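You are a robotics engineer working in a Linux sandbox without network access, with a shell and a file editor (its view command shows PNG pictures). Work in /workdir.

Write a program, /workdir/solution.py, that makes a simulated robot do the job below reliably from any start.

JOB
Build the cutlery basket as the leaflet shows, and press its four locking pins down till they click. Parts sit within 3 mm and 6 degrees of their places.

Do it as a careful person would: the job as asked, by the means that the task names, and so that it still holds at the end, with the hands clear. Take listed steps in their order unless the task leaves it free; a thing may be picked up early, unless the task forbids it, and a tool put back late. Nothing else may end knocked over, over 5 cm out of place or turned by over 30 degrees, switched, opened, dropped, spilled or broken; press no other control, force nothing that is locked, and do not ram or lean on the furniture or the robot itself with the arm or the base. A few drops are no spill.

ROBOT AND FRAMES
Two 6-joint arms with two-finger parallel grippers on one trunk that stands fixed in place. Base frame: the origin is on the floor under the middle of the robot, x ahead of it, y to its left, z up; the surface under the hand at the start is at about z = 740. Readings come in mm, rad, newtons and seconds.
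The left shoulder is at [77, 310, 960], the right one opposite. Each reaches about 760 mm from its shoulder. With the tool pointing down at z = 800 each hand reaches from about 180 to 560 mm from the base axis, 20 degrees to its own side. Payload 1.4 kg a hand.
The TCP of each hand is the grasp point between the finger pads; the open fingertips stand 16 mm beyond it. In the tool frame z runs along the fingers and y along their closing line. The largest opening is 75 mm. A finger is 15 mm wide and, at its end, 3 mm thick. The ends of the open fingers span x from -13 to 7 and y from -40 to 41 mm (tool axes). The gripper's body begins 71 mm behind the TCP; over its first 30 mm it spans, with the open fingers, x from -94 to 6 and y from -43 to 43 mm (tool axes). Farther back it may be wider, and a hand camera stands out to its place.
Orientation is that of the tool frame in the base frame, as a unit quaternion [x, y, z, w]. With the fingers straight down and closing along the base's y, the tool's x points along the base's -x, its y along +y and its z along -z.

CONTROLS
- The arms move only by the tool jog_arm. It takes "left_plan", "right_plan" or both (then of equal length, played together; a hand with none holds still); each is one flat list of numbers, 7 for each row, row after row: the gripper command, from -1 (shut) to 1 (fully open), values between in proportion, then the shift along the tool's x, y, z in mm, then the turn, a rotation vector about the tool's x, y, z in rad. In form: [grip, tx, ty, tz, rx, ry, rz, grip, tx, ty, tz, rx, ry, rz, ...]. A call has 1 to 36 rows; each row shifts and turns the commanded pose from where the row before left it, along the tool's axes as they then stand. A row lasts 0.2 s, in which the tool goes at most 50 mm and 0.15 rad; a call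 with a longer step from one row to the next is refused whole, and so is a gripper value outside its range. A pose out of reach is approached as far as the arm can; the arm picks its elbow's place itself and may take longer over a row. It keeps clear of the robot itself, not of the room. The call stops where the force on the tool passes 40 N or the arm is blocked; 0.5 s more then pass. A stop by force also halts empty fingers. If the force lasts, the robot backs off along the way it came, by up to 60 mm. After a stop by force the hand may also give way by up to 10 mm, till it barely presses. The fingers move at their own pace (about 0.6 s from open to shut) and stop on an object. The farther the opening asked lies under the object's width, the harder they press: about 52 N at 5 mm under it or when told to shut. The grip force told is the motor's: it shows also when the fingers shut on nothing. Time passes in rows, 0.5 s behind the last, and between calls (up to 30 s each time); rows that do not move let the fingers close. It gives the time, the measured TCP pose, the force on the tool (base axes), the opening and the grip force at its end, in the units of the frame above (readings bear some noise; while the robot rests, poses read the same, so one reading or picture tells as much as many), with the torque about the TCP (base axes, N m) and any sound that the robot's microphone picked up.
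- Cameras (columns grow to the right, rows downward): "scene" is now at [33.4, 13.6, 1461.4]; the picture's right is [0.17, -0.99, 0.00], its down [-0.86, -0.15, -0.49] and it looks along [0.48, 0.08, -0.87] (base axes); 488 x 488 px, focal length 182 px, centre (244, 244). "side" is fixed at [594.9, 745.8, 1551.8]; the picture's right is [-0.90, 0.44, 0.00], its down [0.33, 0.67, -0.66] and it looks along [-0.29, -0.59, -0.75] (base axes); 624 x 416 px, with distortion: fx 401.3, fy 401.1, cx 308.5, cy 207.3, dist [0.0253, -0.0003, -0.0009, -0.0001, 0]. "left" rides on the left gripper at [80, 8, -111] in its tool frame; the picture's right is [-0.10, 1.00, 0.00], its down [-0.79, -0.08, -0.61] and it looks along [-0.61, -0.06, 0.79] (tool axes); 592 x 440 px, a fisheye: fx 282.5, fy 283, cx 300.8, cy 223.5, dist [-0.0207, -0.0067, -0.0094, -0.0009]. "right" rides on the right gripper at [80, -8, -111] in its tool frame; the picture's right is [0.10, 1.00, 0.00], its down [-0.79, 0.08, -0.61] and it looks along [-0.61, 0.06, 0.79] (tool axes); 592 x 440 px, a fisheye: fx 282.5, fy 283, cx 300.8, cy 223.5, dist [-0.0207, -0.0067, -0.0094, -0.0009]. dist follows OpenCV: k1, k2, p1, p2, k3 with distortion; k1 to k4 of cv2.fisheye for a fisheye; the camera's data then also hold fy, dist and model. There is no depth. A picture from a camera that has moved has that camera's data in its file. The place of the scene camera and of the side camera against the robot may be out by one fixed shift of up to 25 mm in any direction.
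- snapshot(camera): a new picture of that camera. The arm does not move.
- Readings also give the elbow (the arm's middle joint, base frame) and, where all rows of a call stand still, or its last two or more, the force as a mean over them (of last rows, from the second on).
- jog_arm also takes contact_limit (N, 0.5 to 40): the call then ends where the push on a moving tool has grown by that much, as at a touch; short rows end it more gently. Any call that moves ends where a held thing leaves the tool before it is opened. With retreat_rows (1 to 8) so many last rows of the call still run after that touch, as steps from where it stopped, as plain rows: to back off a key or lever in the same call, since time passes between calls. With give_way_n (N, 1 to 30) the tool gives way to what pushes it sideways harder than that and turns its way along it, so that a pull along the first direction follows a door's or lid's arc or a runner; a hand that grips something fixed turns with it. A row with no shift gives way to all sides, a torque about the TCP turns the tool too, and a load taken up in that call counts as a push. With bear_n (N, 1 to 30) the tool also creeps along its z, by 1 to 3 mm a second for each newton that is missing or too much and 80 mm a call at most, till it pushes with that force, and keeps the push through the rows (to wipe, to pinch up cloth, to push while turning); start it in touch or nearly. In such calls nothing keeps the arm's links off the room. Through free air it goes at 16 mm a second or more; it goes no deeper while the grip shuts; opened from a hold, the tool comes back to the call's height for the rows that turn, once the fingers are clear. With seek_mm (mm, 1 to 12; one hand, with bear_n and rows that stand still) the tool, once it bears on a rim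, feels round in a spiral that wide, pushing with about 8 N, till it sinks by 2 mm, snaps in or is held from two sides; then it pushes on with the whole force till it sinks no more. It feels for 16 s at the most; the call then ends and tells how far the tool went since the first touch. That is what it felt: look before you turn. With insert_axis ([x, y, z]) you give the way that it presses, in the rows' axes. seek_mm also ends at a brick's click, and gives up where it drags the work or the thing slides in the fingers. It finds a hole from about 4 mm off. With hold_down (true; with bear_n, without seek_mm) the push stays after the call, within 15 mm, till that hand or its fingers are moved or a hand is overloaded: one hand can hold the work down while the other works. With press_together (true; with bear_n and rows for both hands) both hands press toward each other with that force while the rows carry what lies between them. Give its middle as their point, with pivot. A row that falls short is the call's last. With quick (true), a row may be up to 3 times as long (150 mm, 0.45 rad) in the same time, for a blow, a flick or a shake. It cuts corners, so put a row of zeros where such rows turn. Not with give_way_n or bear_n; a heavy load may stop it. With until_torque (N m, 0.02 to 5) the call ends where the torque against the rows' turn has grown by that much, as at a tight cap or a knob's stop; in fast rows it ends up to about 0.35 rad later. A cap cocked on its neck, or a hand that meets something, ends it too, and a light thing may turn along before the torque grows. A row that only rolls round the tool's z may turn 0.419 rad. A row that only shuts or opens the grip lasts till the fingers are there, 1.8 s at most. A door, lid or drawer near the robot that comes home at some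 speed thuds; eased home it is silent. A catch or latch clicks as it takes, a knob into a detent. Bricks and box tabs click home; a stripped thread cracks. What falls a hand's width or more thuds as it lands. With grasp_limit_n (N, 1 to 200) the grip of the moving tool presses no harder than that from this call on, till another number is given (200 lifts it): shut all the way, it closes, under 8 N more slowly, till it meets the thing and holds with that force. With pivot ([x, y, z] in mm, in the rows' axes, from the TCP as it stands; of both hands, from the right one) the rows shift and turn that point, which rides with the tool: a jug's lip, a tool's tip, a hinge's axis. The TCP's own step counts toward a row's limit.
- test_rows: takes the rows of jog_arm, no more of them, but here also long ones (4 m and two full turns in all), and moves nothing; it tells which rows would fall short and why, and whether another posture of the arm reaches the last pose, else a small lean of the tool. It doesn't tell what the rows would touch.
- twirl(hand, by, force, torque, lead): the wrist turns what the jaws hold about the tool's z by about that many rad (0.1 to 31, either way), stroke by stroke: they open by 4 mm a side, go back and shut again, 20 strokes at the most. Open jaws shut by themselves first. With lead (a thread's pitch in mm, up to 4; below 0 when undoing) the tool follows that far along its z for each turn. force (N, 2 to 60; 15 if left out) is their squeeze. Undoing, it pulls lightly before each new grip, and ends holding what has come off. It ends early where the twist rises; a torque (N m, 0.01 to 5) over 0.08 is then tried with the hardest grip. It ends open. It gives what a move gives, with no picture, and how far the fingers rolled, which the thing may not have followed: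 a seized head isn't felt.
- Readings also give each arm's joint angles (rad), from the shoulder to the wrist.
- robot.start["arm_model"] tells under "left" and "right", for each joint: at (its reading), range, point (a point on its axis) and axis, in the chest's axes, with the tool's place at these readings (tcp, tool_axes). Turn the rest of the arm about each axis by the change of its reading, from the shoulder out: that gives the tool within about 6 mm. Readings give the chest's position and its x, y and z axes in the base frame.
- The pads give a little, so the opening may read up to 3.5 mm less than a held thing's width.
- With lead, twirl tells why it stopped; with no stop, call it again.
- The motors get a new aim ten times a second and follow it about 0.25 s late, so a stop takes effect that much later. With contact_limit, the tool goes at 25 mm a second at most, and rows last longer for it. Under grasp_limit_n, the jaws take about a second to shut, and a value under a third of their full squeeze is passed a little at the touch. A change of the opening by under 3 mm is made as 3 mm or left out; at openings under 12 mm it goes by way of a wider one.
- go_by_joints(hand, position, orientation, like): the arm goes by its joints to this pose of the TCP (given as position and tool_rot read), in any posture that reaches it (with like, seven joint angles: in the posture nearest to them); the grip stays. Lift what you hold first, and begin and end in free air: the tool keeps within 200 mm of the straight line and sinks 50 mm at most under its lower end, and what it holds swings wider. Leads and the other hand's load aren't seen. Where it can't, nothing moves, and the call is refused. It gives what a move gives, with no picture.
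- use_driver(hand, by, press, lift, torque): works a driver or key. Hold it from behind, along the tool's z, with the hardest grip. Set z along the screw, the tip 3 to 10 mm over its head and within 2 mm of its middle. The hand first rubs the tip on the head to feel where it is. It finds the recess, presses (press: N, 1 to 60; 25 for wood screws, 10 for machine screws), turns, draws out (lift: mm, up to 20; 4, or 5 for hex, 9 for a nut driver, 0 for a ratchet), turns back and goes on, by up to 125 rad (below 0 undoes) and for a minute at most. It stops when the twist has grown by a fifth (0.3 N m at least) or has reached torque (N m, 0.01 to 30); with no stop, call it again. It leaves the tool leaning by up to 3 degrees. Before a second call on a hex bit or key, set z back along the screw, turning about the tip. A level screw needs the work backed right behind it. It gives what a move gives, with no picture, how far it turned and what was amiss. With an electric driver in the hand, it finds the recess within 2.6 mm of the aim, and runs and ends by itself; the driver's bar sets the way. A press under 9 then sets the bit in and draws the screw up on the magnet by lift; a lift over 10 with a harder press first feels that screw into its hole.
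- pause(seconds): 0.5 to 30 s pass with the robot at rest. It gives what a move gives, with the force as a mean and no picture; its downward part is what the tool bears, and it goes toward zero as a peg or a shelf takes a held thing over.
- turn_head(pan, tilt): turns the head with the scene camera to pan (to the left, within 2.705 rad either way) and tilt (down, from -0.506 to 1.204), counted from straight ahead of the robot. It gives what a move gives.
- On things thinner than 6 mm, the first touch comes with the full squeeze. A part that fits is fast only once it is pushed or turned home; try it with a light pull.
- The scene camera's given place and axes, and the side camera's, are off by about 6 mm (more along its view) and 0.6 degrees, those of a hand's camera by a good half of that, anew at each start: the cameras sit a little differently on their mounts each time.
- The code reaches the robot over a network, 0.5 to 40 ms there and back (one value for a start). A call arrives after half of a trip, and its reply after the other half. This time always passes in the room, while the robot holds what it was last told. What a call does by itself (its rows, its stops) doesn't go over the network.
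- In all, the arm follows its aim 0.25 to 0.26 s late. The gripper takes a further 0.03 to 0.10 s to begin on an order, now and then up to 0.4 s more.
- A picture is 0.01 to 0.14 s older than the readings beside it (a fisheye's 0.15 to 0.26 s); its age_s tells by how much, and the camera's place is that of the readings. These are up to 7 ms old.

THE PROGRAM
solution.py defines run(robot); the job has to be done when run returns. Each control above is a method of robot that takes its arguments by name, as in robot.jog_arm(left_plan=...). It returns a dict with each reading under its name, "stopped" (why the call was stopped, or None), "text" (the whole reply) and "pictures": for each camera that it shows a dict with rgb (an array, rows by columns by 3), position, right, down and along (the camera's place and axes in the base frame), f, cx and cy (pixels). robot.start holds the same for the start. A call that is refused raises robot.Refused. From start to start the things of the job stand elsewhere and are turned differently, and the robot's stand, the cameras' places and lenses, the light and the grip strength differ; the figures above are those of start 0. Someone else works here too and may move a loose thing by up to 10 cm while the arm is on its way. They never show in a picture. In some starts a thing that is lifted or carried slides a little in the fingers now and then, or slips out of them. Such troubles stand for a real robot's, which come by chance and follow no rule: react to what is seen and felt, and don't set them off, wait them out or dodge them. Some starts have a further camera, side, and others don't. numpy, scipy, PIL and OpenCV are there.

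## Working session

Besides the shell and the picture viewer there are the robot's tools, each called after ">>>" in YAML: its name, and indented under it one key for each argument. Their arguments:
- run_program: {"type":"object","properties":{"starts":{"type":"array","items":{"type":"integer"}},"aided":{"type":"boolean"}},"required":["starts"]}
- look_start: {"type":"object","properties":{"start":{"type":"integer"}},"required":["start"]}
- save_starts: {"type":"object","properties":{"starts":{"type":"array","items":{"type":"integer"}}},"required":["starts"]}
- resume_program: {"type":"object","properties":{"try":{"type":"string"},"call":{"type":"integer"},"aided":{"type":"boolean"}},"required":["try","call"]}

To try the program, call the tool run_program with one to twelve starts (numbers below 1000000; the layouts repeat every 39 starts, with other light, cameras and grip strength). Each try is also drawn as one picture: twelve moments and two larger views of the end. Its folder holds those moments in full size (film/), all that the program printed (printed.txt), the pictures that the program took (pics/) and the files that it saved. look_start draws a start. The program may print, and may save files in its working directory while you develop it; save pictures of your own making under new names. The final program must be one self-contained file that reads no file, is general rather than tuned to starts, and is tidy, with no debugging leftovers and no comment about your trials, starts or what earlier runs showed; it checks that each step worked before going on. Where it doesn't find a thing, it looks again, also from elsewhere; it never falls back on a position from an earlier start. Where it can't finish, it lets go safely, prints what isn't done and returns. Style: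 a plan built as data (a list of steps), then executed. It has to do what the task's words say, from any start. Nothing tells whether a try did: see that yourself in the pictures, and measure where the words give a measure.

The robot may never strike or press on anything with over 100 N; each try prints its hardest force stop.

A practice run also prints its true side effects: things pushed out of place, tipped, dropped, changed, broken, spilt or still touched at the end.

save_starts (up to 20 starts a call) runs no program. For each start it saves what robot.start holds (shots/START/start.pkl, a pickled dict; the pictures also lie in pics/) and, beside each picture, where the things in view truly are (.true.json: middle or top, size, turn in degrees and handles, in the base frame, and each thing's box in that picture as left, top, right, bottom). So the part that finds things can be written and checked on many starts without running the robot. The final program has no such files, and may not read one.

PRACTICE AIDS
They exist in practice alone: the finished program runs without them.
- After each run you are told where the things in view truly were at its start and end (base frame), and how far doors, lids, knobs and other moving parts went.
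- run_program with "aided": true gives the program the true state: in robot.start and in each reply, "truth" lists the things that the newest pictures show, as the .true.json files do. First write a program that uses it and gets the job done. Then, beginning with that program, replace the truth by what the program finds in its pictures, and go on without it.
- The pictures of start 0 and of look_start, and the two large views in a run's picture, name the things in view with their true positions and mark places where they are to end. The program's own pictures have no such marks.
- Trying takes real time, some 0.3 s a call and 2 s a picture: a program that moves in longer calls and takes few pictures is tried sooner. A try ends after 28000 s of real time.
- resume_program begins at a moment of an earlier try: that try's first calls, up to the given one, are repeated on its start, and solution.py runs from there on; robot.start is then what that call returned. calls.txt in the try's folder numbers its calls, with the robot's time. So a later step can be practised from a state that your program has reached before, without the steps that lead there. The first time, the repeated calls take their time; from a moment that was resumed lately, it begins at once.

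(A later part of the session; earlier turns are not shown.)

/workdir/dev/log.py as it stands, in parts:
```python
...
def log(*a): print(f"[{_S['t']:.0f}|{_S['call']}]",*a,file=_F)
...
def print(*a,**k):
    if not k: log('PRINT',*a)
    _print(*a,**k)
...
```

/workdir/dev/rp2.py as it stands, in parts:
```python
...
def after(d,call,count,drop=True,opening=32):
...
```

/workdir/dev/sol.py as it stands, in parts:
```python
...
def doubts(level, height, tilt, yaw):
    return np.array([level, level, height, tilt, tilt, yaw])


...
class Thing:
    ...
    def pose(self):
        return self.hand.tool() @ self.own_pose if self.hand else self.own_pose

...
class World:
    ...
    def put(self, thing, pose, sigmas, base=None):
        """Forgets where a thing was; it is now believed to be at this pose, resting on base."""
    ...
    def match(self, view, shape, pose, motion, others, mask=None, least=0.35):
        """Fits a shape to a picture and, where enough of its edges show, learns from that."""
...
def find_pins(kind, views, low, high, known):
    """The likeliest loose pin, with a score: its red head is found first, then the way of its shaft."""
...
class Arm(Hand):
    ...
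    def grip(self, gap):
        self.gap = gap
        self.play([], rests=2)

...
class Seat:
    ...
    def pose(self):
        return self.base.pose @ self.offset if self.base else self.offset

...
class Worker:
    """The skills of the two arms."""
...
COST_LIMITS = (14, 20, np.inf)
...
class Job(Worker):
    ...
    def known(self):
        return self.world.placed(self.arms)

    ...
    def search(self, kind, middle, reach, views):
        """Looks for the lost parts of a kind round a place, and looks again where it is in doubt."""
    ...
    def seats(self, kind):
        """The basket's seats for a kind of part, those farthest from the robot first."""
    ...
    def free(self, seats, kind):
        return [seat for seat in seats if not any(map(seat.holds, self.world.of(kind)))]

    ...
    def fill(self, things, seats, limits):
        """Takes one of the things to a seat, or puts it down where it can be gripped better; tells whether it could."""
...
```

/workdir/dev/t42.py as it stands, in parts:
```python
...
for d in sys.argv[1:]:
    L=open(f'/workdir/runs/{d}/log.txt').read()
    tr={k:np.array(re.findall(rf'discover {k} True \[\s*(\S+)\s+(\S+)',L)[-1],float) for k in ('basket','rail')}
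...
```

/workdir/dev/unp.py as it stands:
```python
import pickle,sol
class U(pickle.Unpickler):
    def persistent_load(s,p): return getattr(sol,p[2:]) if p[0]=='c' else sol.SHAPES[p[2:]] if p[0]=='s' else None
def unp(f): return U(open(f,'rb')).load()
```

```bash
cd /workdir; for d in 020_start21 020_start27 020_start29 020_start76 022_start44 025_start79 025_start85 026_start90 026_start96 031_start128; do echo == $d $(ls runs/$d/*.pkl | xargs -n1 basename); grep -A22 "SEEK pin" runs/$d/log.txt | grep "SEEK pin\|loose\|FOUND\|t-e" | head -6 | cut -c1-150; done
```

```text
== 020_start21 job592.pkl job698.pkl job715.pkl job734.pkl job751.pkl job772.pkl job792.pkl
[1039|596] SEEK pin [ 365.2 -211.3  875.7]
[1086|618]   loose [(0.85, [419.0, -280.0, 742.0])]
[1086|618] FOUND pin [ 420.6 -280.3  739.7]
[1101|620]   v233 r ba:130/0.69(2.3) pi:89/0.83 t-e [-1.6  0.4  3.7] tilt 84
[1103|622]   v234 r ba:121/0.69 pi:89/0.83 t-e [-1.6 -0.   3.1] tilt 84
[1106|624]   v235 r ba:113/0.70 pi:89/0.76 t-e [-1.7 -0.2  3.1] tilt 84
== 020_start27 job299.pkl job647.pkl
[1112|651] SEEK pin [320.4 147.9 838.4]
[1115|653]   v231 l ra:150/0.39! pi:22/0.89(1.5) pi:61/0.21! rel [ 0.2 -0.4 49.1] sd [0.3 0.3 0.3]  t-e [  1.6   1.9 -13.1] tilt 0
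[1118|655]   v232 l ra:294/0.65(2.7) pi:61/0.21! rel [ 0.2 -0.4 49.1] sd [0.3 0.3 0.3]  t-e [  1.6   1.9 -13.1] tilt 1
[1118|655] FOUND pin [320.3 149.2 822.8]
[1122|657]   v233 l ba:301/0.71(2.7) pi:46/0.84 sh:26/0.40! rel [-0.8 -0.9 34. ] sd [0.8 0.6 0.6]  t-e [0.8 0.5 2.1] tilt 1
== 020_start29 job637.pkl job695.pkl
[1135|641] SEEK pin [494.2 122.5 836.1]
[1140|643]   v236 l ra:209/0.67(2.0) pi:23/0.42! pi:62/0.14! po:21/0.39! rel [ 0.1  0.5 48.4] sd [0.2 0.2 0.1]  t-e [ -0.1   0.7 -11.5] tilt 0
[1144|645]   v237 l ra:219/0.65(2.4) pi:62/0.14! le:34/0.78(1.5) rel [ 0.1  0.5 48.4] sd [0.2 0.2 0.1]  t-e [ -0.1   0.7 -11.5] tilt 0
[1144|645] FOUND pin [492.9 122.7 823.5]
[1148|647]   v238 l ba:153/0.73(1.5) pi:56/0.72 rel [-0.8  0.6 35.1] sd [0.6 0.6 0.4]  t-e [-0.3 -0.1  1.8] tilt 0
[1165|658]   v239 l ba:158/0.70 pi:35/0.86(2.7) rel [-0.7  0.7 -2.8] sd [0.7 0.6 0.6]  t-e [-0.6  0.2  1.7] tilt 1
== 020_start76 job121.pkl job134.pkl job646.pkl job665.pkl job693.pkl job703.pkl job713.pkl job757.pkl job788.pkl job798.pkl job808.pkl job818.pkl job828.pkl job838.pkl
[1292|697] SEEK pin [504.   96.2 830.7]
[1296|699]   v242 l pi:58/0.19! rel [ 0.4  0.1 41.5] sd [0.2 0.2 0.1]  t-e [ 0.6  0.2 -2.8] tilt 2
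[1301|701]   v243 l ra:150/0.62(2.1) pi:58/0.19! rel [ 0.4  0.1 41.5] sd [0.2 0.2 0.1]  t-e [ 0.6  2.2 -2.8] tilt 0
[1301|701] FOUND pin [504.4  94.3 827.8]
[1304|703]   v244 l ba:182/0.64(1.2) pi:58/0.16! rel [ 2.2  0.4 38.7] sd [0.5 1.  0.8]  t-e [0.4 4.5 0.2] tilt 0
[1308|707] SEEK pin [504.5  94.3 827.8]
== 022_start44 job362.pkl job620.pkl job624.pkl job627.pkl job649.pkl job671.pkl job701.pkl
[1226|653] SEEK pin [ 261.4 -318.   748.8]
[1229|655]   v239 r pi:53/0.10! rel [-0. -0. -0.] sd [0.4 0.4 2.5]  t-e [-82.5  27.2 -45.6] tilt 84
[1232|657]   v240 r pi:53/0.10! rel [-0. -0. -0.] sd [0.4 0.4 2.5]  t-e [-82.5  27.2 -45.6] tilt 84
[1236|659]   v241 r pi:53/0.10! rel [-0. -0. -0.] sd [1.3 1.3 1. ]  t-e [-82.5  27.2 -45.6] tilt 84
[1239|661]   v242 r ra:190/0.53(1.9) pi:53/0.10! rel [-0. -0. -0.] sd [1.3 1.3 1. ]  t-e [-82.5  27.2 -45.6] tilt 84
[1244|663]   v243 r pi:53/0.10! rel [-0. -0. -0.] sd [1.3 1.3 1. ]  t-e [-82.5  27.2 -45.6] tilt 84
== 025_start79 job245.pkl job381.pkl job529.pkl job584.pkl job596.pkl
[941|533] SEEK pin [ 298.8 -124.9  892.4]
[946|535]   v204 r ra:186/0.81(2.8) pi:58/0.79 rel [ 27.9 -25.4 104.3] sd [2.3 2.  0.9]  t-e [ -43.5  -54.9 -192.3] tilt 84
[950|537]   v205 r pi:58/0.79 rel [ 27.8 -25.4 104.3] sd [2.3 2.  0.9]  t-e [ -43.4  -54.9 -192.3] tilt 84
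[954|539]   v206 r pi:58/0.79 rel [ 27.7 -25.3 104.3] sd [2.3 2.  0.9]  t-e [ -43.4  -54.9 -192.3] tilt 84
[958|541]   v207 r pi:58/0.79 le:43/0.75(1.9) rel [ 27.6 -25.3 104.3] sd [2.3 2.  0.9]  t-e [ -43.4  -54.9 -192.3] tilt 84
[961|543]   v208 r pi:58/0.79 rel [ 27.6 -25.3 104.3] sd [1.8 1.6 1. ]  t-e [ -43.4  -54.9 -192.3] tilt 84
== 025_start85 job478.pkl
[861|482] SEEK pin [ 482.9 -168.8  880.4]
[900|501]   loose [(0.85, [428.0, -185.0, 754.0])]
[900|501] FOUND pin [ 426.  -186.1  749. ]
[915|503]   v192 r ba:51/0.61(1.7) pi:64/0.69 t-e [-0.4 -0.4 -1.1] tilt 3
[917|505]   v193 r ba:46/0.58 pi:62/0.83 t-e [-0.4 -0.2 -1. ] tilt 3
[920|507]   v194 r ba:46/0.59 pi:64/0.72 t-e [-0.4 -0.2 -0.8] tilt 3
== 026_start90 job117.pkl job473.pkl job509.pkl job512.pkl job535.pkl job691.pkl
[886|477] SEEK pin [427.3 -64.5 793.5]
[897|480]   v178 r pi:39/0.00! le:29/0.82(3.7) rel [0.  0.  5.2] sd [0.4 0.4 2.5]  t-e [ -37.6 -115.9  -79.3] tilt 71
[901|482]   v179 r pi:39/0.00! rel [0.  0.  5.2] sd [0.4 0.4 2.5]  t-e [ -37.6 -115.9  -79.3] tilt 71
[904|484]   v180 r ra:132/0.49(1.7) pi:39/0.00! rel [0.  0.  5.2] sd [1.3 1.3 1. ]  t-e [ -37.6 -115.9  -79.2] tilt 71
[908|486]   v181 r pi:39/0.00! rel [0.  0.  5.2] sd [1.3 1.3 1. ]  t-e [ -37.5 -115.9  -79.2] tilt 71
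[910|488]   v182 r ra:246/0.62(3.4) pi:39/0.00! rel [0.  0.  5.2] sd [1.3 1.3 1. ]  t-e [ -37.5 -115.8  -79.2] tilt 71
== 026_start96 job625.pkl
[1060|629] SEEK pin [ 424.2 -268.1  905.1]
[1102|651]   loose [(0.86, [499.0, -316.0, 743.0])]
[1102|651] FOUND pin [ 501.6 -316.2  740.2]
[1116|653]   v265 r ba:105/0.72(1.3) pi:90/0.76 t-e [-3.3 -1.7  2.5] tilt 84
[1119|655]   v266 r ba:117/0.68(1.1) pi:89/0.75 t-e [-2.9 -1.7  1.9] tilt 84
[1121|657]   v267 r ba:118/0.69 pi:89/0.73 t-e [-2.5 -1.7  1.5] tilt 84
== 031_start128 job187.pkl job240.pkl job292.pkl job505.pkl job551.pkl
[920|509] SEEK pin [ 547.3 -311.8  749.5]
[926|511]   v196/197 r ra:181/0.82(2.1) pi:13/0.16! t-e [-0.4 -0.7 -1.1] tilt 2
[930|513]   v197/198 r pi:13/0.16! le:45/0.90(3.8) t-e [-0.3 -0.7 -1.1] tilt 2
[930|513] FOUND pin [ 552.5 -311.2  746.4]
[935|515]   v198/199 r ba:40/0.36! raT:162/0.82(1.6) pi:28/0.56 t-e [ 0.9 -0.6 -1. ] tilt 2
[938|517]   v199/200 r ba:39/0.31! raT:237/0.77(2.0) pi:25/0.44! pi:27/0.45! t-e [ 0.9 -0.6 -1. ] tilt 2
```

```bash
cd /workdir/dev; cat > t46.py <<'E'
from rp2 import *
import sol,re
for d,call in eval(sys.argv[1]):
    L=[l for l in open(f'/workdir/runs/{d}/log.txt') if re.match(r'\[\d+\|\d+\]',l) and int(re.match(r'\[\d+\|(\d+)',l)[1])>call]
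    i=[k for k,l in enumerate(L) if 'FOUND pin' in l][0]; n=sum(bool(re.search(r'\]   v\d+',l)) for l in L[:i])
    try: J,thing,V=after(d,call,n)
    except Exception as e: print(d,repr(e)); continue
    t0=time.time(); r=sol.find_pins('pin',V,np.array([200,-560.]),np.array([620,150.]),J.known())
    print(d,n,[(round(s,2),p[:3,3],p[:3,2]) for s,p in r],round(time.time()-t0),L[i].strip(),[l[l.index('t-e'):].strip() for l in L[i:] if 't-e' in l][0],flush=True)
    J.world.put(thing,r[0][1],doubts(2,2.5,.05,0)); thing.lost=False; thing.haunts=[]; thing.misses=[]
    def take(s,e):
        T=e.thing.pose@e.turn@e.grip; print('   TAKE',e.arm.side,round(e.cost,1),e.thing.place,T[:3,2],T[:3,1],e.grip[:3,3],e.gap,e.seat.pose[:3,3]); raise SystemExit
    Worker.take=take
    J.setbacks=1; J.world.daring=1
    try: print(J.fill([thing],J.free(J.seats('pin'),'pin'),COST_LIMITS))
    except SystemExit: pass
    except Exception as e: print(repr(e))
E
export OPENBLAS_NUM_THREADS=1; python3 t46.py "[('031_start131',737),('025_start79',529),('025_start85',478),('020_start21',592)]" 2>&1 | cut -c1-250 > /tmp/a.txt & python3 t46.py "[('026_start90',473),('026_start96',625),('022_start44',649)]" 2>&1 | cut -c1-250; wait; cat /tmp/a.txt
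```

```text
026_start90 7 [(np.float64(0.45), array([ 279.18, -324.63,  804.83]), array([0.28, 0.78, 0.56]))] 17 [916|492] FOUND pin [ 402.8 -137.7  744.8] t-e [-0.2  0.4 -1.1] tilt 2
   TAKE right 5.4 [ 279.18 -324.63  804.83] [-0.1  -0.43 -0.9 ] [-0.92  0.39 -0.08] [-8.1   0.   98.03] 40 [427.42 -64.05 798.13]
026_start96 11 [(np.float64(0.87), array([ 499.23, -314.42,  743.73]), array([-0.79,  0.61,  0.1 ]))] 14 [1102|651] FOUND pin [ 501.6 -316.2  740.2] t-e [-3.3 -1.7  2.5] tilt 84
   TAKE right 16.2 [ 499.23 -314.42  743.73] [ 0.09  0.27 -0.96] [0.61 0.74 0.27] [13.  0. 63.] 22 [ 464.81 -582.4   747.37]
022_start44 17 [(np.float64(0.52), array([331.81, -93.13, 897.64]), array([-0.99, -0.16,  0.01]))] 14 [1305|691] FOUND pin [ 177.8 -341.7  771. ] t-e [-1.4 -0.3 -8.9] tilt 84
   TAKE right 10.9 [331.81 -93.13 897.64] [ 0.24  0.04 -0.97] [-0.16  0.99  0.  ] [ 5.99  0.   39.71] 22 [ 286.21 -399.73  746.92]
031_start131 12 [(np.float64(0.98), array([ 376.93, -211.19,  740.5 ]), array([-0.02,  0.46,  0.89]))] 27 [1381|765] FOUND pin [ 422.1 -156.9  745.9] t-e [-21.9 -24.5  -2.8] tilt 28
   TAKE right 11.7 [ 376.93 -211.19  740.5 ] [-0.16  0.28 -0.95] [ 0.97  0.23 -0.1 ] [ 2.83  0.   42.07] 22 [ 394.42 -502.26  746.72]
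025_start79 9 [(np.float64(0.83), array([ 279.47, -140.83,  739.56]), array([-0.49, -0.86,  0.13]))] 16 [978|551] FOUND pin [ 420.5 -381.1  748.1] t-e [-4.5  7.4  0.5] tilt 2
   TAKE right 39.9 [ 279.47 -140.83  739.56] [-0.3   0.44 -0.85] [-0.72  0.48  0.51] [ 9.31  0.   96.58] 30 [271.49 -99.37 798.12]
025_start85 9 [(np.float64(0.85), array([ 427.77, -185.92,  747.7 ]), array([-0.98, -0.15,  0.11]))] 18 [900|501] FOUND pin [ 426.  -186.1  749. ] t-e [-0.4 -0.4 -1.1] tilt 3
   TAKE right 24.0 [ 427.77 -185.92  747.7 ] [ 0.23  0.05 -0.97] [-0.15  0.99  0.02] [ 9.31  0.   96.58] 40 [ 484.35 -105.8   798.34]
020_start21 11 [(np.float64(0.88), array([ 418.57, -279.09,  742.78]), array([-0.8 ,  0.59,  0.11]))] 14 [1086|618] FOUND pin [ 420.6 -280.3  739.7] t-e [-1.6  0.4  3.7] tilt 84
   TAKE right 11.7 [ 418.57 -279.09  742.78] [ 0.05 -0.03 -1.  ] [0.59 0.8  0.  ] [ 5.39  0.   94.  ] 40 [ 386.96 -556.64  746.81]
```

```bash
cd /workdir; cat src/a_base.py; sed -n 1,150p src/b_models.py
```

```text
"""Builds the cutlery basket: dividers, corner posts, top rail and locking pins.

The arms' readings are only roughly true, so everything is measured with the hand
cameras.  A Kalman filter holds the poses of all things, of the parts in the fingers and
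the errors of both arms, and fits the things' edges to every picture.  Lengths are in mm.
"""
import contextlib
import itertools
from dataclasses import dataclass

import cv2
import numpy as np
from scipy.spatial.transform import Rotation

TABLE = 740.0
X, Y, Z = np.eye(3)
DEG = np.pi / 180


class Trouble(Exception):
    """A step did not work out."""


# ---------------------------------------------------------------- poses

def rot(vector):
    vector = np.array(vector, float)
    return Rotation.from_rotvec(vector.reshape(-1, 3)).as_matrix().reshape(vector.shape + (3,))


def rotvec(matrix):
    return Rotation.from_matrix(np.array(matrix)).as_rotvec()


def frame(axes=np.eye(3), origin=(0, 0, 0)):
    axes, origin = np.asarray(axes, float), np.asarray(origin, float)
    pose = np.zeros(np.broadcast_shapes(axes.shape[:-2], origin.shape[:-1]) + (4, 4))
    pose[..., :3, :3], pose[..., :3, 3], pose[..., 3, 3] = axes, origin, 1
    return pose


def at(x=0.0, y=0.0, z=0.0, yaw=0.0):
    return frame(rot(Z * yaw), (x, y, z))


def turned(vector):
    return frame(rot(vector))


def moved(pose, step):
    return frame(origin=step) @ pose


def inverse(pose):
    return np.linalg.inv(pose)


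def apply(pose, points):
    return np.asarray(points, float) @ np.swapaxes(pose[..., :3, :3], -1, -2) + (
        pose[..., None, :3, 3] if pose.ndim > 2 else pose[:3, 3])


def yaw_of(pose):
    return np.arctan2(pose[1, 0], pose[0, 0])


def wrap(angle, period=2 * np.pi):
    return (angle + period / 2) % period - period / 2


def norm(vectors):
    return np.linalg.norm(vectors, axis=-1)


def unit(vectors):
    vectors = np.asarray(vectors, float)
    return vectors / (norm(vectors)[..., None] + 1e-12)


def dot(a, b):
    return (a * b).sum(-1)


def angle_between(a, b):
    return np.arccos(np.clip(dot(unit(a), unit(b)), -1, 1))


def along(axis, origin=(0, 0, 0)):
    """Frames whose z is the given axis."""
    axis = unit(axis)
    side = unit(np.cross(np.where(abs(axis[..., 2:]) > 0.9, -X, Z), axis))
    return frame(np.stack([np.cross(side, axis), side, axis], -1), origin)


def adjoint(pose):
    """Turns a small motion in a frame's own axes into one about the base's origin."""
    axes = pose[..., :3, :3]
    return np.block([[axes, np.cross(pose[..., :3, 3:], axes, axis=-2)], [0 * axes, axes]])


def between(a, b, shares):
    shares = np.asarray(shares, float)[:, None]
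    turn = rotvec(a[:3, :3].T @ b[:3, :3])
    return frame(a[:3, :3] @ rot(shares * turn), a[:3, 3] + shares * (b[:3, 3] - a[:3, 3]))


def combos(*lists):
    return np.array(list(itertools.product(*lists)), float)


# ---------------------------------------------------------------- kinematics

MIRROR = np.diag([1.0, -1.0, 1.0, 1.0])
SHOULDER = np.array([60.0, -300.0, 960.1])
SHOULDER_OUT, UPPER_ARM, WRIST, HAND, TCP_OFFSET = 20.0, 264.0, 74.0, 166.3, 44.0
FOREARM, FOREARM_BEND = np.hypot(245, 60), np.arctan2(60, 245)
JOINT_LOW = np.array([-2.583, -1.536, 0.40, -1.536, 0.035, -2.059])
JOINT_HIGH = np.array([3.019, 2.059, 3.054, 1.536, 3.107, 2.059])


def sided(side, pose):
    """The left arm is the mirror image of the right one."""
    return MIRROR @ pose @ MIRROR if side == "left" else pose


def wrist_axes(swing, pitch, lean):
    out = np.stack([np.cos(swing), np.sin(swing), 0 * swing], -1)
    across = np.cross(Z, out)
    ahead = np.sin(pitch)[..., None] * out + np.cos(pitch)[..., None] * Z
    hinge = np.cross(across, ahead)
    sin, cos = np.sin(lean)[..., None], np.cos(lean)[..., None]
    return out, across, ahead, np.stack([hinge, sin * across - cos * ahead, sin * ahead + cos * across], -1)


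def chain(side, q):
    """The tool's pose, and a point and the axis of each joint."""
    q = np.moveaxis(np.asarray(q, float), -1, 0)
    out, across, ahead, axes = wrist_axes(q[0], q[1] + q[2] + q[3], q[4])

    def link(length, angle):
        return length * (np.sin(angle)[..., None] * out + np.cos(angle)[..., None] * Z)

    shoulder = SHOULDER + SHOULDER_OUT * out
    elbow = shoulder + link(UPPER_ARM, q[1])
    wrist = elbow + link(FOREARM, q[1] + q[2] - FOREARM_BEND)
    centre = wrist + WRIST * ahead
    tool = axes @ rot(q[5][..., None] * Z)
    pose = frame(tool, centre + HAND * tool[..., 2] + TCP_OFFSET * tool[..., 0])
    points = np.stack([SHOULDER + 0 * out, shoulder, elbow, wrist, centre, centre], -2)
    hinges = np.stack([Z + 0 * out, across, across, across, axes[..., 0], axes[..., 2]], -2)
    if side == "left":
        points, hinges = points * [1, -1, 1], hinges * [-1, 1, -1]
    return sided(side, pose), points, hinges


def forward(side, q):
    return chain(side, q)[0]


def joint_motions(side, q):
    """The motion about the base's origin that each joint gives (6 by 6)."""
    _, points, hinges = chain(side, q)
    return np.concatenate([np.cross(points, hinges), hinges], -1).swapaxes(-1, -2)


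def solve_joints(side, pose):
    """Joint angles for tool poses, and how far (rad) they keep from the joints' ends."""
    pose = sided(side, pose)
    tool_x, tool_z = pose[..., :3, 0], pose[..., :3, 2]
    centre = pose[..., :3, 3] - HAND * tool_z - TCP_OFFSET * tool_x - SHOULDER
    swing = np.arctan2(centre[..., 1], centre[..., 0])
    out = np.stack([np.cos(swing), np.sin(swing), 0 * swing], -1)
    pitch = np.arctan2(dot(tool_z, out), tool_z[..., 2]) % (2 * np.pi)
    lean = np.arccos(np.clip(dot(tool_z, np.cross(Z, out)), -1, 1))
    axes = wrist_axes(swing, pitch, lean)[3]
    roll = np.arctan2(dot(tool_x, axes[..., 1]), dot(tool_x, axes[..., 0]))
    reach = dot(centre, out) - SHOULDER_OUT - WRIST * np.sin(pitch)
    rise = centre[..., 2] - WRIST * np.cos(pitch)
    cos = (reach ** 2 + rise ** 2 - UPPER_ARM ** 2 - FOREARM ** 2) / (2 * UPPER_ARM * FOREARM)
    bend = np.arccos(np.clip(cos, -1, 1))
    lift = np.arctan2(reach, rise) - np.arctan2(FOREARM * np.sin(bend), UPPER_ARM + FOREARM * np.cos(bend))
    elbow = bend + FOREARM_BEND
    q = np.stack([swing, lift, elbow, pitch - lift - elbow, lean, roll], -1)
    return q, np.minimum(q - JOINT_LOW, JOINT_HIGH - q).min(-1) - np.maximum(cos - 1, 0)


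def gravity_loads(side, q):
    """The weight's torque on each joint, in rough units (kg m)."""
    pose, points, hinges = chain(side, q)
    elbow, wrist, centre = (points[..., i, :] for i in (2, 3, 4))
    masses = [(2, 1.3, (points[..., 1, :] + elbow) / 2), (3, 1.0, (elbow + wrist) / 2), (4, 0.45, (wrist + centre) / 2),
              (6, 0.8, centre + 60 * pose[..., :3, 2] + 8 * pose[..., :3, 0])]
    loads = np.zeros(np.shape(q))
    for joints, mass, place in masses:
        torque = dot(np.cross(place[..., None, :] - points, -Z), hinges)
        loads[..., :joints] += mass / 1000 * torque[..., :joints]
    return loads


# ---------------------------------------------------------------- the things' shapes

BLUE, YELLOW, RED, WHITE, GREY, STEEL, DARK = range(7)
ASLANT, SQUARELY = 0.12, 0.8

BASKET_HALF, BASKET_HIGH, FLOOR = np.array([140.0, 105.0]), 70.0, 4.0
WALL, RIBBED_WALL = 6.0, 8.7
CORNERS = combos((-126, 126), (-91, 91))
LONG_SLOTS, SHORT_SLOTS = (-33.2, 33.2), (-67.25, 0.0, 67.25)
LONG_HALF, SHORT_HALF, DIVIDER_HIGH, DIVIDER_THICK, NOTCH = 133.0, 98.0, 76.0, 4.0, 5.0
RAIL_HIGH, RAIL_BAR = 14.0, 15.5
POST_LONG, POST_RADIUS, SPIGOT_RADIUS, BORE_RADIUS = 71.0, 11.4, 7.5, 4.25
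SPIGOT = 12.5
SHOULDER_AT = POST_LONG / 2 - SPIGOT
PIN_LONG, PIN_RADIUS, HEAD_RADIUS, HEAD_HIGH = 98.0, 3.5, 11.8, 15.5
TRAY_HALF, TRAY_FLOOR, TRAY_RIM = np.array([170.4, 135.5]), 4.0, 11.0
RACK_HALF, RACK_HOLES = 93.7, (-75.0, -25.0, 25.0, 75.0)
POST_RACK_Y, POST_RACK_HIGH, PIN_RACK_Y, PIN_RACK_HIGH = 27.5, 21.0, -27.0, 44.0
CLIP_ROWS = (-90.0, -45.0, 0.0, 45.0, 90.0)
LEAFLET_WIDE, LEAFLET_HIGH, LEAFLET_LEAN = 420.0, 297.0, 30 * DEG


class Shape:
    """Boxes and upright cylinders that fill a thing, and points on its edges.

    An edge point holds its place, its tangent, the normals of the two faces that meet
    there, its colour, and for a crease, which also shows where it is no outline, how
    squarely the first face, the brighter one, has to be seen."""

    def __init__(self, colour):
        self.colour = colour
        self.solids = np.zeros((0, 8))
        self.edges = np.zeros((0, 14))
        self.barrels = []

    def solid(self, low, high, round_=False, colour=None):
        low, high = np.minimum(low, high), np.maximum(low, high)
        row = [*(low + high) / 2, *(high - low) / 2, round_, self.colour if colour is None else colour]
        self.solids = np.vstack([self.solids, row])

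    def _add(self, places, tangents, first, second, colour, crease):
        columns = np.broadcast_arrays(places, tangents, first, second)
        tags = np.tile([self.colour if colour is None else colour, crease], (len(places), 1))
        self.edges = np.vstack([self.edges, np.hstack([*columns, tags])])

    def line(self, a, b, first, second, step=5.0, colour=None, crease=0.0):
        a, b = np.array(a, float), np.array(b, float)
        count = max(1, round(norm(b - a) / step))
        shares = (np.arange(count) + 0.5)[:, None] / count
        self._add(a + shares * (b - a), unit(b - a), first, second, colour, crease)

    def ring(self, centre, radius, first=Z, hole=False, count=16, colour=None, crease=0.0):
        angles = np.arange(count) * 2 * np.pi / count
        out = np.stack([np.cos(angles), np.sin(angles), 0 * angles], -1)
        self._add(centre + radius * out, np.cross(Z, out), first, -out if hole else out, colour, crease)

    def oblong(self, centre, half, first=Z, hole=False, cut=(5, 5), **look):
        for sign, (out, run, k) in itertools.product((-1, 1), ((X, Y, 0), (Y, X, 1))):
            middle, reach = centre + sign * half[k] * out, (half[1 - k] - cut[k]) * run
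            self.line(middle - reach, middle + reach, first, out * (-sign if hole else sign), **look)

    def barrel(self, low, high, radius, xy=(0, 0), colour=None, step=4.0, fill=True):
        colour = self.colour if colour is None else colour
        count = max(1, round((high - low - 2) / step))
        heights = low + 1 + (np.arange(count) + 0.5) / count * (high - low - 2)
        self.barrels += [(*xy, z, radius, colour) for z in heights]
        if fill:
            self.solid((xy[0] - radius, xy[1] - radius, low), (xy[0] + radius, xy[1] + radius, high), True, colour)

    def balls(self):
        """Balls (x, y, z, radius) that roughly fill the shape."""
        balls = []
        for row in self.solids:
            radius = row[3:6].min()
            spans = [np.linspace(-half, half, 1 + int(np.ceil(half / 11))) for half in row[3:6] - radius]
            balls += [(*place, radius) for place in row[:3] + combos(*spans)]
        return np.array(balls)

    def outline(self, eye):
        """The edge points that show from a place, each with the way out of its face."""
        place, tangent, first, second = (self.edges[:, i:i + 3] for i in (0, 3, 6, 9))
        sight = unit(eye - place)
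        a, b = dot(first, sight), dot(second, sight)
        crease = self.edges[:, 13] > 0
        shows = np.where(crease, a > self.edges[:, 13], (a * b < 0) | ((np.minimum(a, b) < 0.03) & (np.maximum(a, b) > 0)))
        out = np.where((a > b)[:, None] | crease[:, None], second, first)
        rows = np.hstack([place, tangent, out, self.edges[:, 12:13], (crease & (b > 0))[:, None]])[shows]
        if self.barrels:
            barrels = np.array(self.barrels)
            away = (eye - barrels[:, :3]) * [1, 1, 0]
            cos = np.minimum(barrels[:, 3] / (norm(away) + 1e-9), 1)[:, None]
            for sign in (-1, 1):
                out = cos * unit(away) + sign * np.sqrt(1 - cos ** 2) * np.cross(Z, unit(away))
                sides = np.hstack([barrels[:, :3] + barrels[:, 3:4] * out, Z + 0 * out, out, barrels[:, 4:], 0 * cos])
                rows = np.vstack([rows, sides[cos[:, 0] < 0.9]])
        return rows


def frame_shape(high, wall):
    """What basket and rail share: four walls, and corner blocks with a hole in each."""
    shape = Shape(BLUE)
    x, y = BASKET_HALF
    for sign in (-1, 1):
        shape.solid((-112, sign * (y - wall), 0), (112, sign * y, high))
        shape.solid((sign * (x - wall), -77, 0), (sign * x, 77, high))
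    shape.oblong(high * Z, BASKET_HALF, crease=ASLANT)
    shape.oblong(high * Z, BASKET_HALF - wall, hole=True, cut=(30 - wall, 30 - wall), crease=ASLANT)
    for corner in CORNERS:
        sx, sy = np.sign(corner)
        shape.solid((*corner - 14, 0), (*corner + 14, high))
        shape.ring((*corner, high), 7.45, hole=True, crease=ASLANT)
        shape.line((sx * 112, sy * 81, high), (sx * 112, sy * (y - wall - 1), high), Z, -sx * X, 4, crease=ASLANT)
        shape.line((sx * 116, sy * 77, high), (sx * (x - wall - 1), sy * 77, high), Z, -sy * Y, 4, crease=ASLANT)
    return shape


def basket_shape():
    shape = frame_shape(BASKET_HIGH, WALL)
    shape.solid((*-BASKET_HALF, 0), (*BASKET_HALF, FLOOR))
    shape.oblong(0.7 * Z, BASKET_HALF - 0.5, -Z, step=10)
    for corner in CORNERS:
        shape.barrel(0, BASKET_HIGH, 5, np.sign(corner) * (BASKET_HALF - 5), step=6, fill=False)
    return shape


def divider_shape(half, colour, notches, mouth, vents):
    """The notches reach from the middle to their mouths' height; the vents come in threes."""
    shape, thick = Shape(colour), DIVIDER_THICK / 2
    shape.solid((-half, -thick, 0), (half, thick, DIVIDER_HIGH))
    ends = [-half, *(x + side * 5 for x in notches for side in (-1, 1) if mouth), half]
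    slits = [(x, NOTCH / 2, DIVIDER_HIGH / 2, abs(mouth - 8)) for x in notches] + [(x + step, 2, 13, 47) for x in vents for step in (-12, 0, 12)]
    for sign in (-1, 1):
        for (x, wide, a, b), side in itertools.product(slits, (-1, 1)):
            shape.line((x + side * wide, sign * thick, a), (x + side * wide, sign * thick, b), sign * Y, -side * X, 12, crease=SQUARELY)
        for a, b in zip(ends[::2], ends[1::2]):
            shape.line((a + 2, sign * thick, DIVIDER_HIGH), (b - 2, sign * thick, DIVIDER_HIGH), Z, sign * Y, 6)
        shape.line((-half + 4, sign * thick, 0), (half - 4, sign * thick, 0), -Z, sign * Y, 10)
        for end in (-1, 1):
            shape.line((end * half, sign * thick, 4), (end * half, sign * thick, DIVIDER_HIGH - 2), end * X, sign * Y, 4)
        shape.line((sign * half, -1.2, DIVIDER_HIGH), (sign * half, 1.2, DIVIDER_HIGH), Z, sign * X, 0.6)
    return shape


def post_shape():
    """The origin is at the middle."""
    shape = Shape(GREY)
    end = POST_LONG / 2
    shape.barrel(-SHOULDER_AT, SHOULDER_AT, POST_RADIUS, step=3)
    shape.solid((-SPIGOT_RADIUS, -SPIGOT_RADIUS, 1 - end), (SPIGOT_RADIUS, SPIGOT_RADIUS, end - 1), True)
    for sign in (-1, 1):
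```

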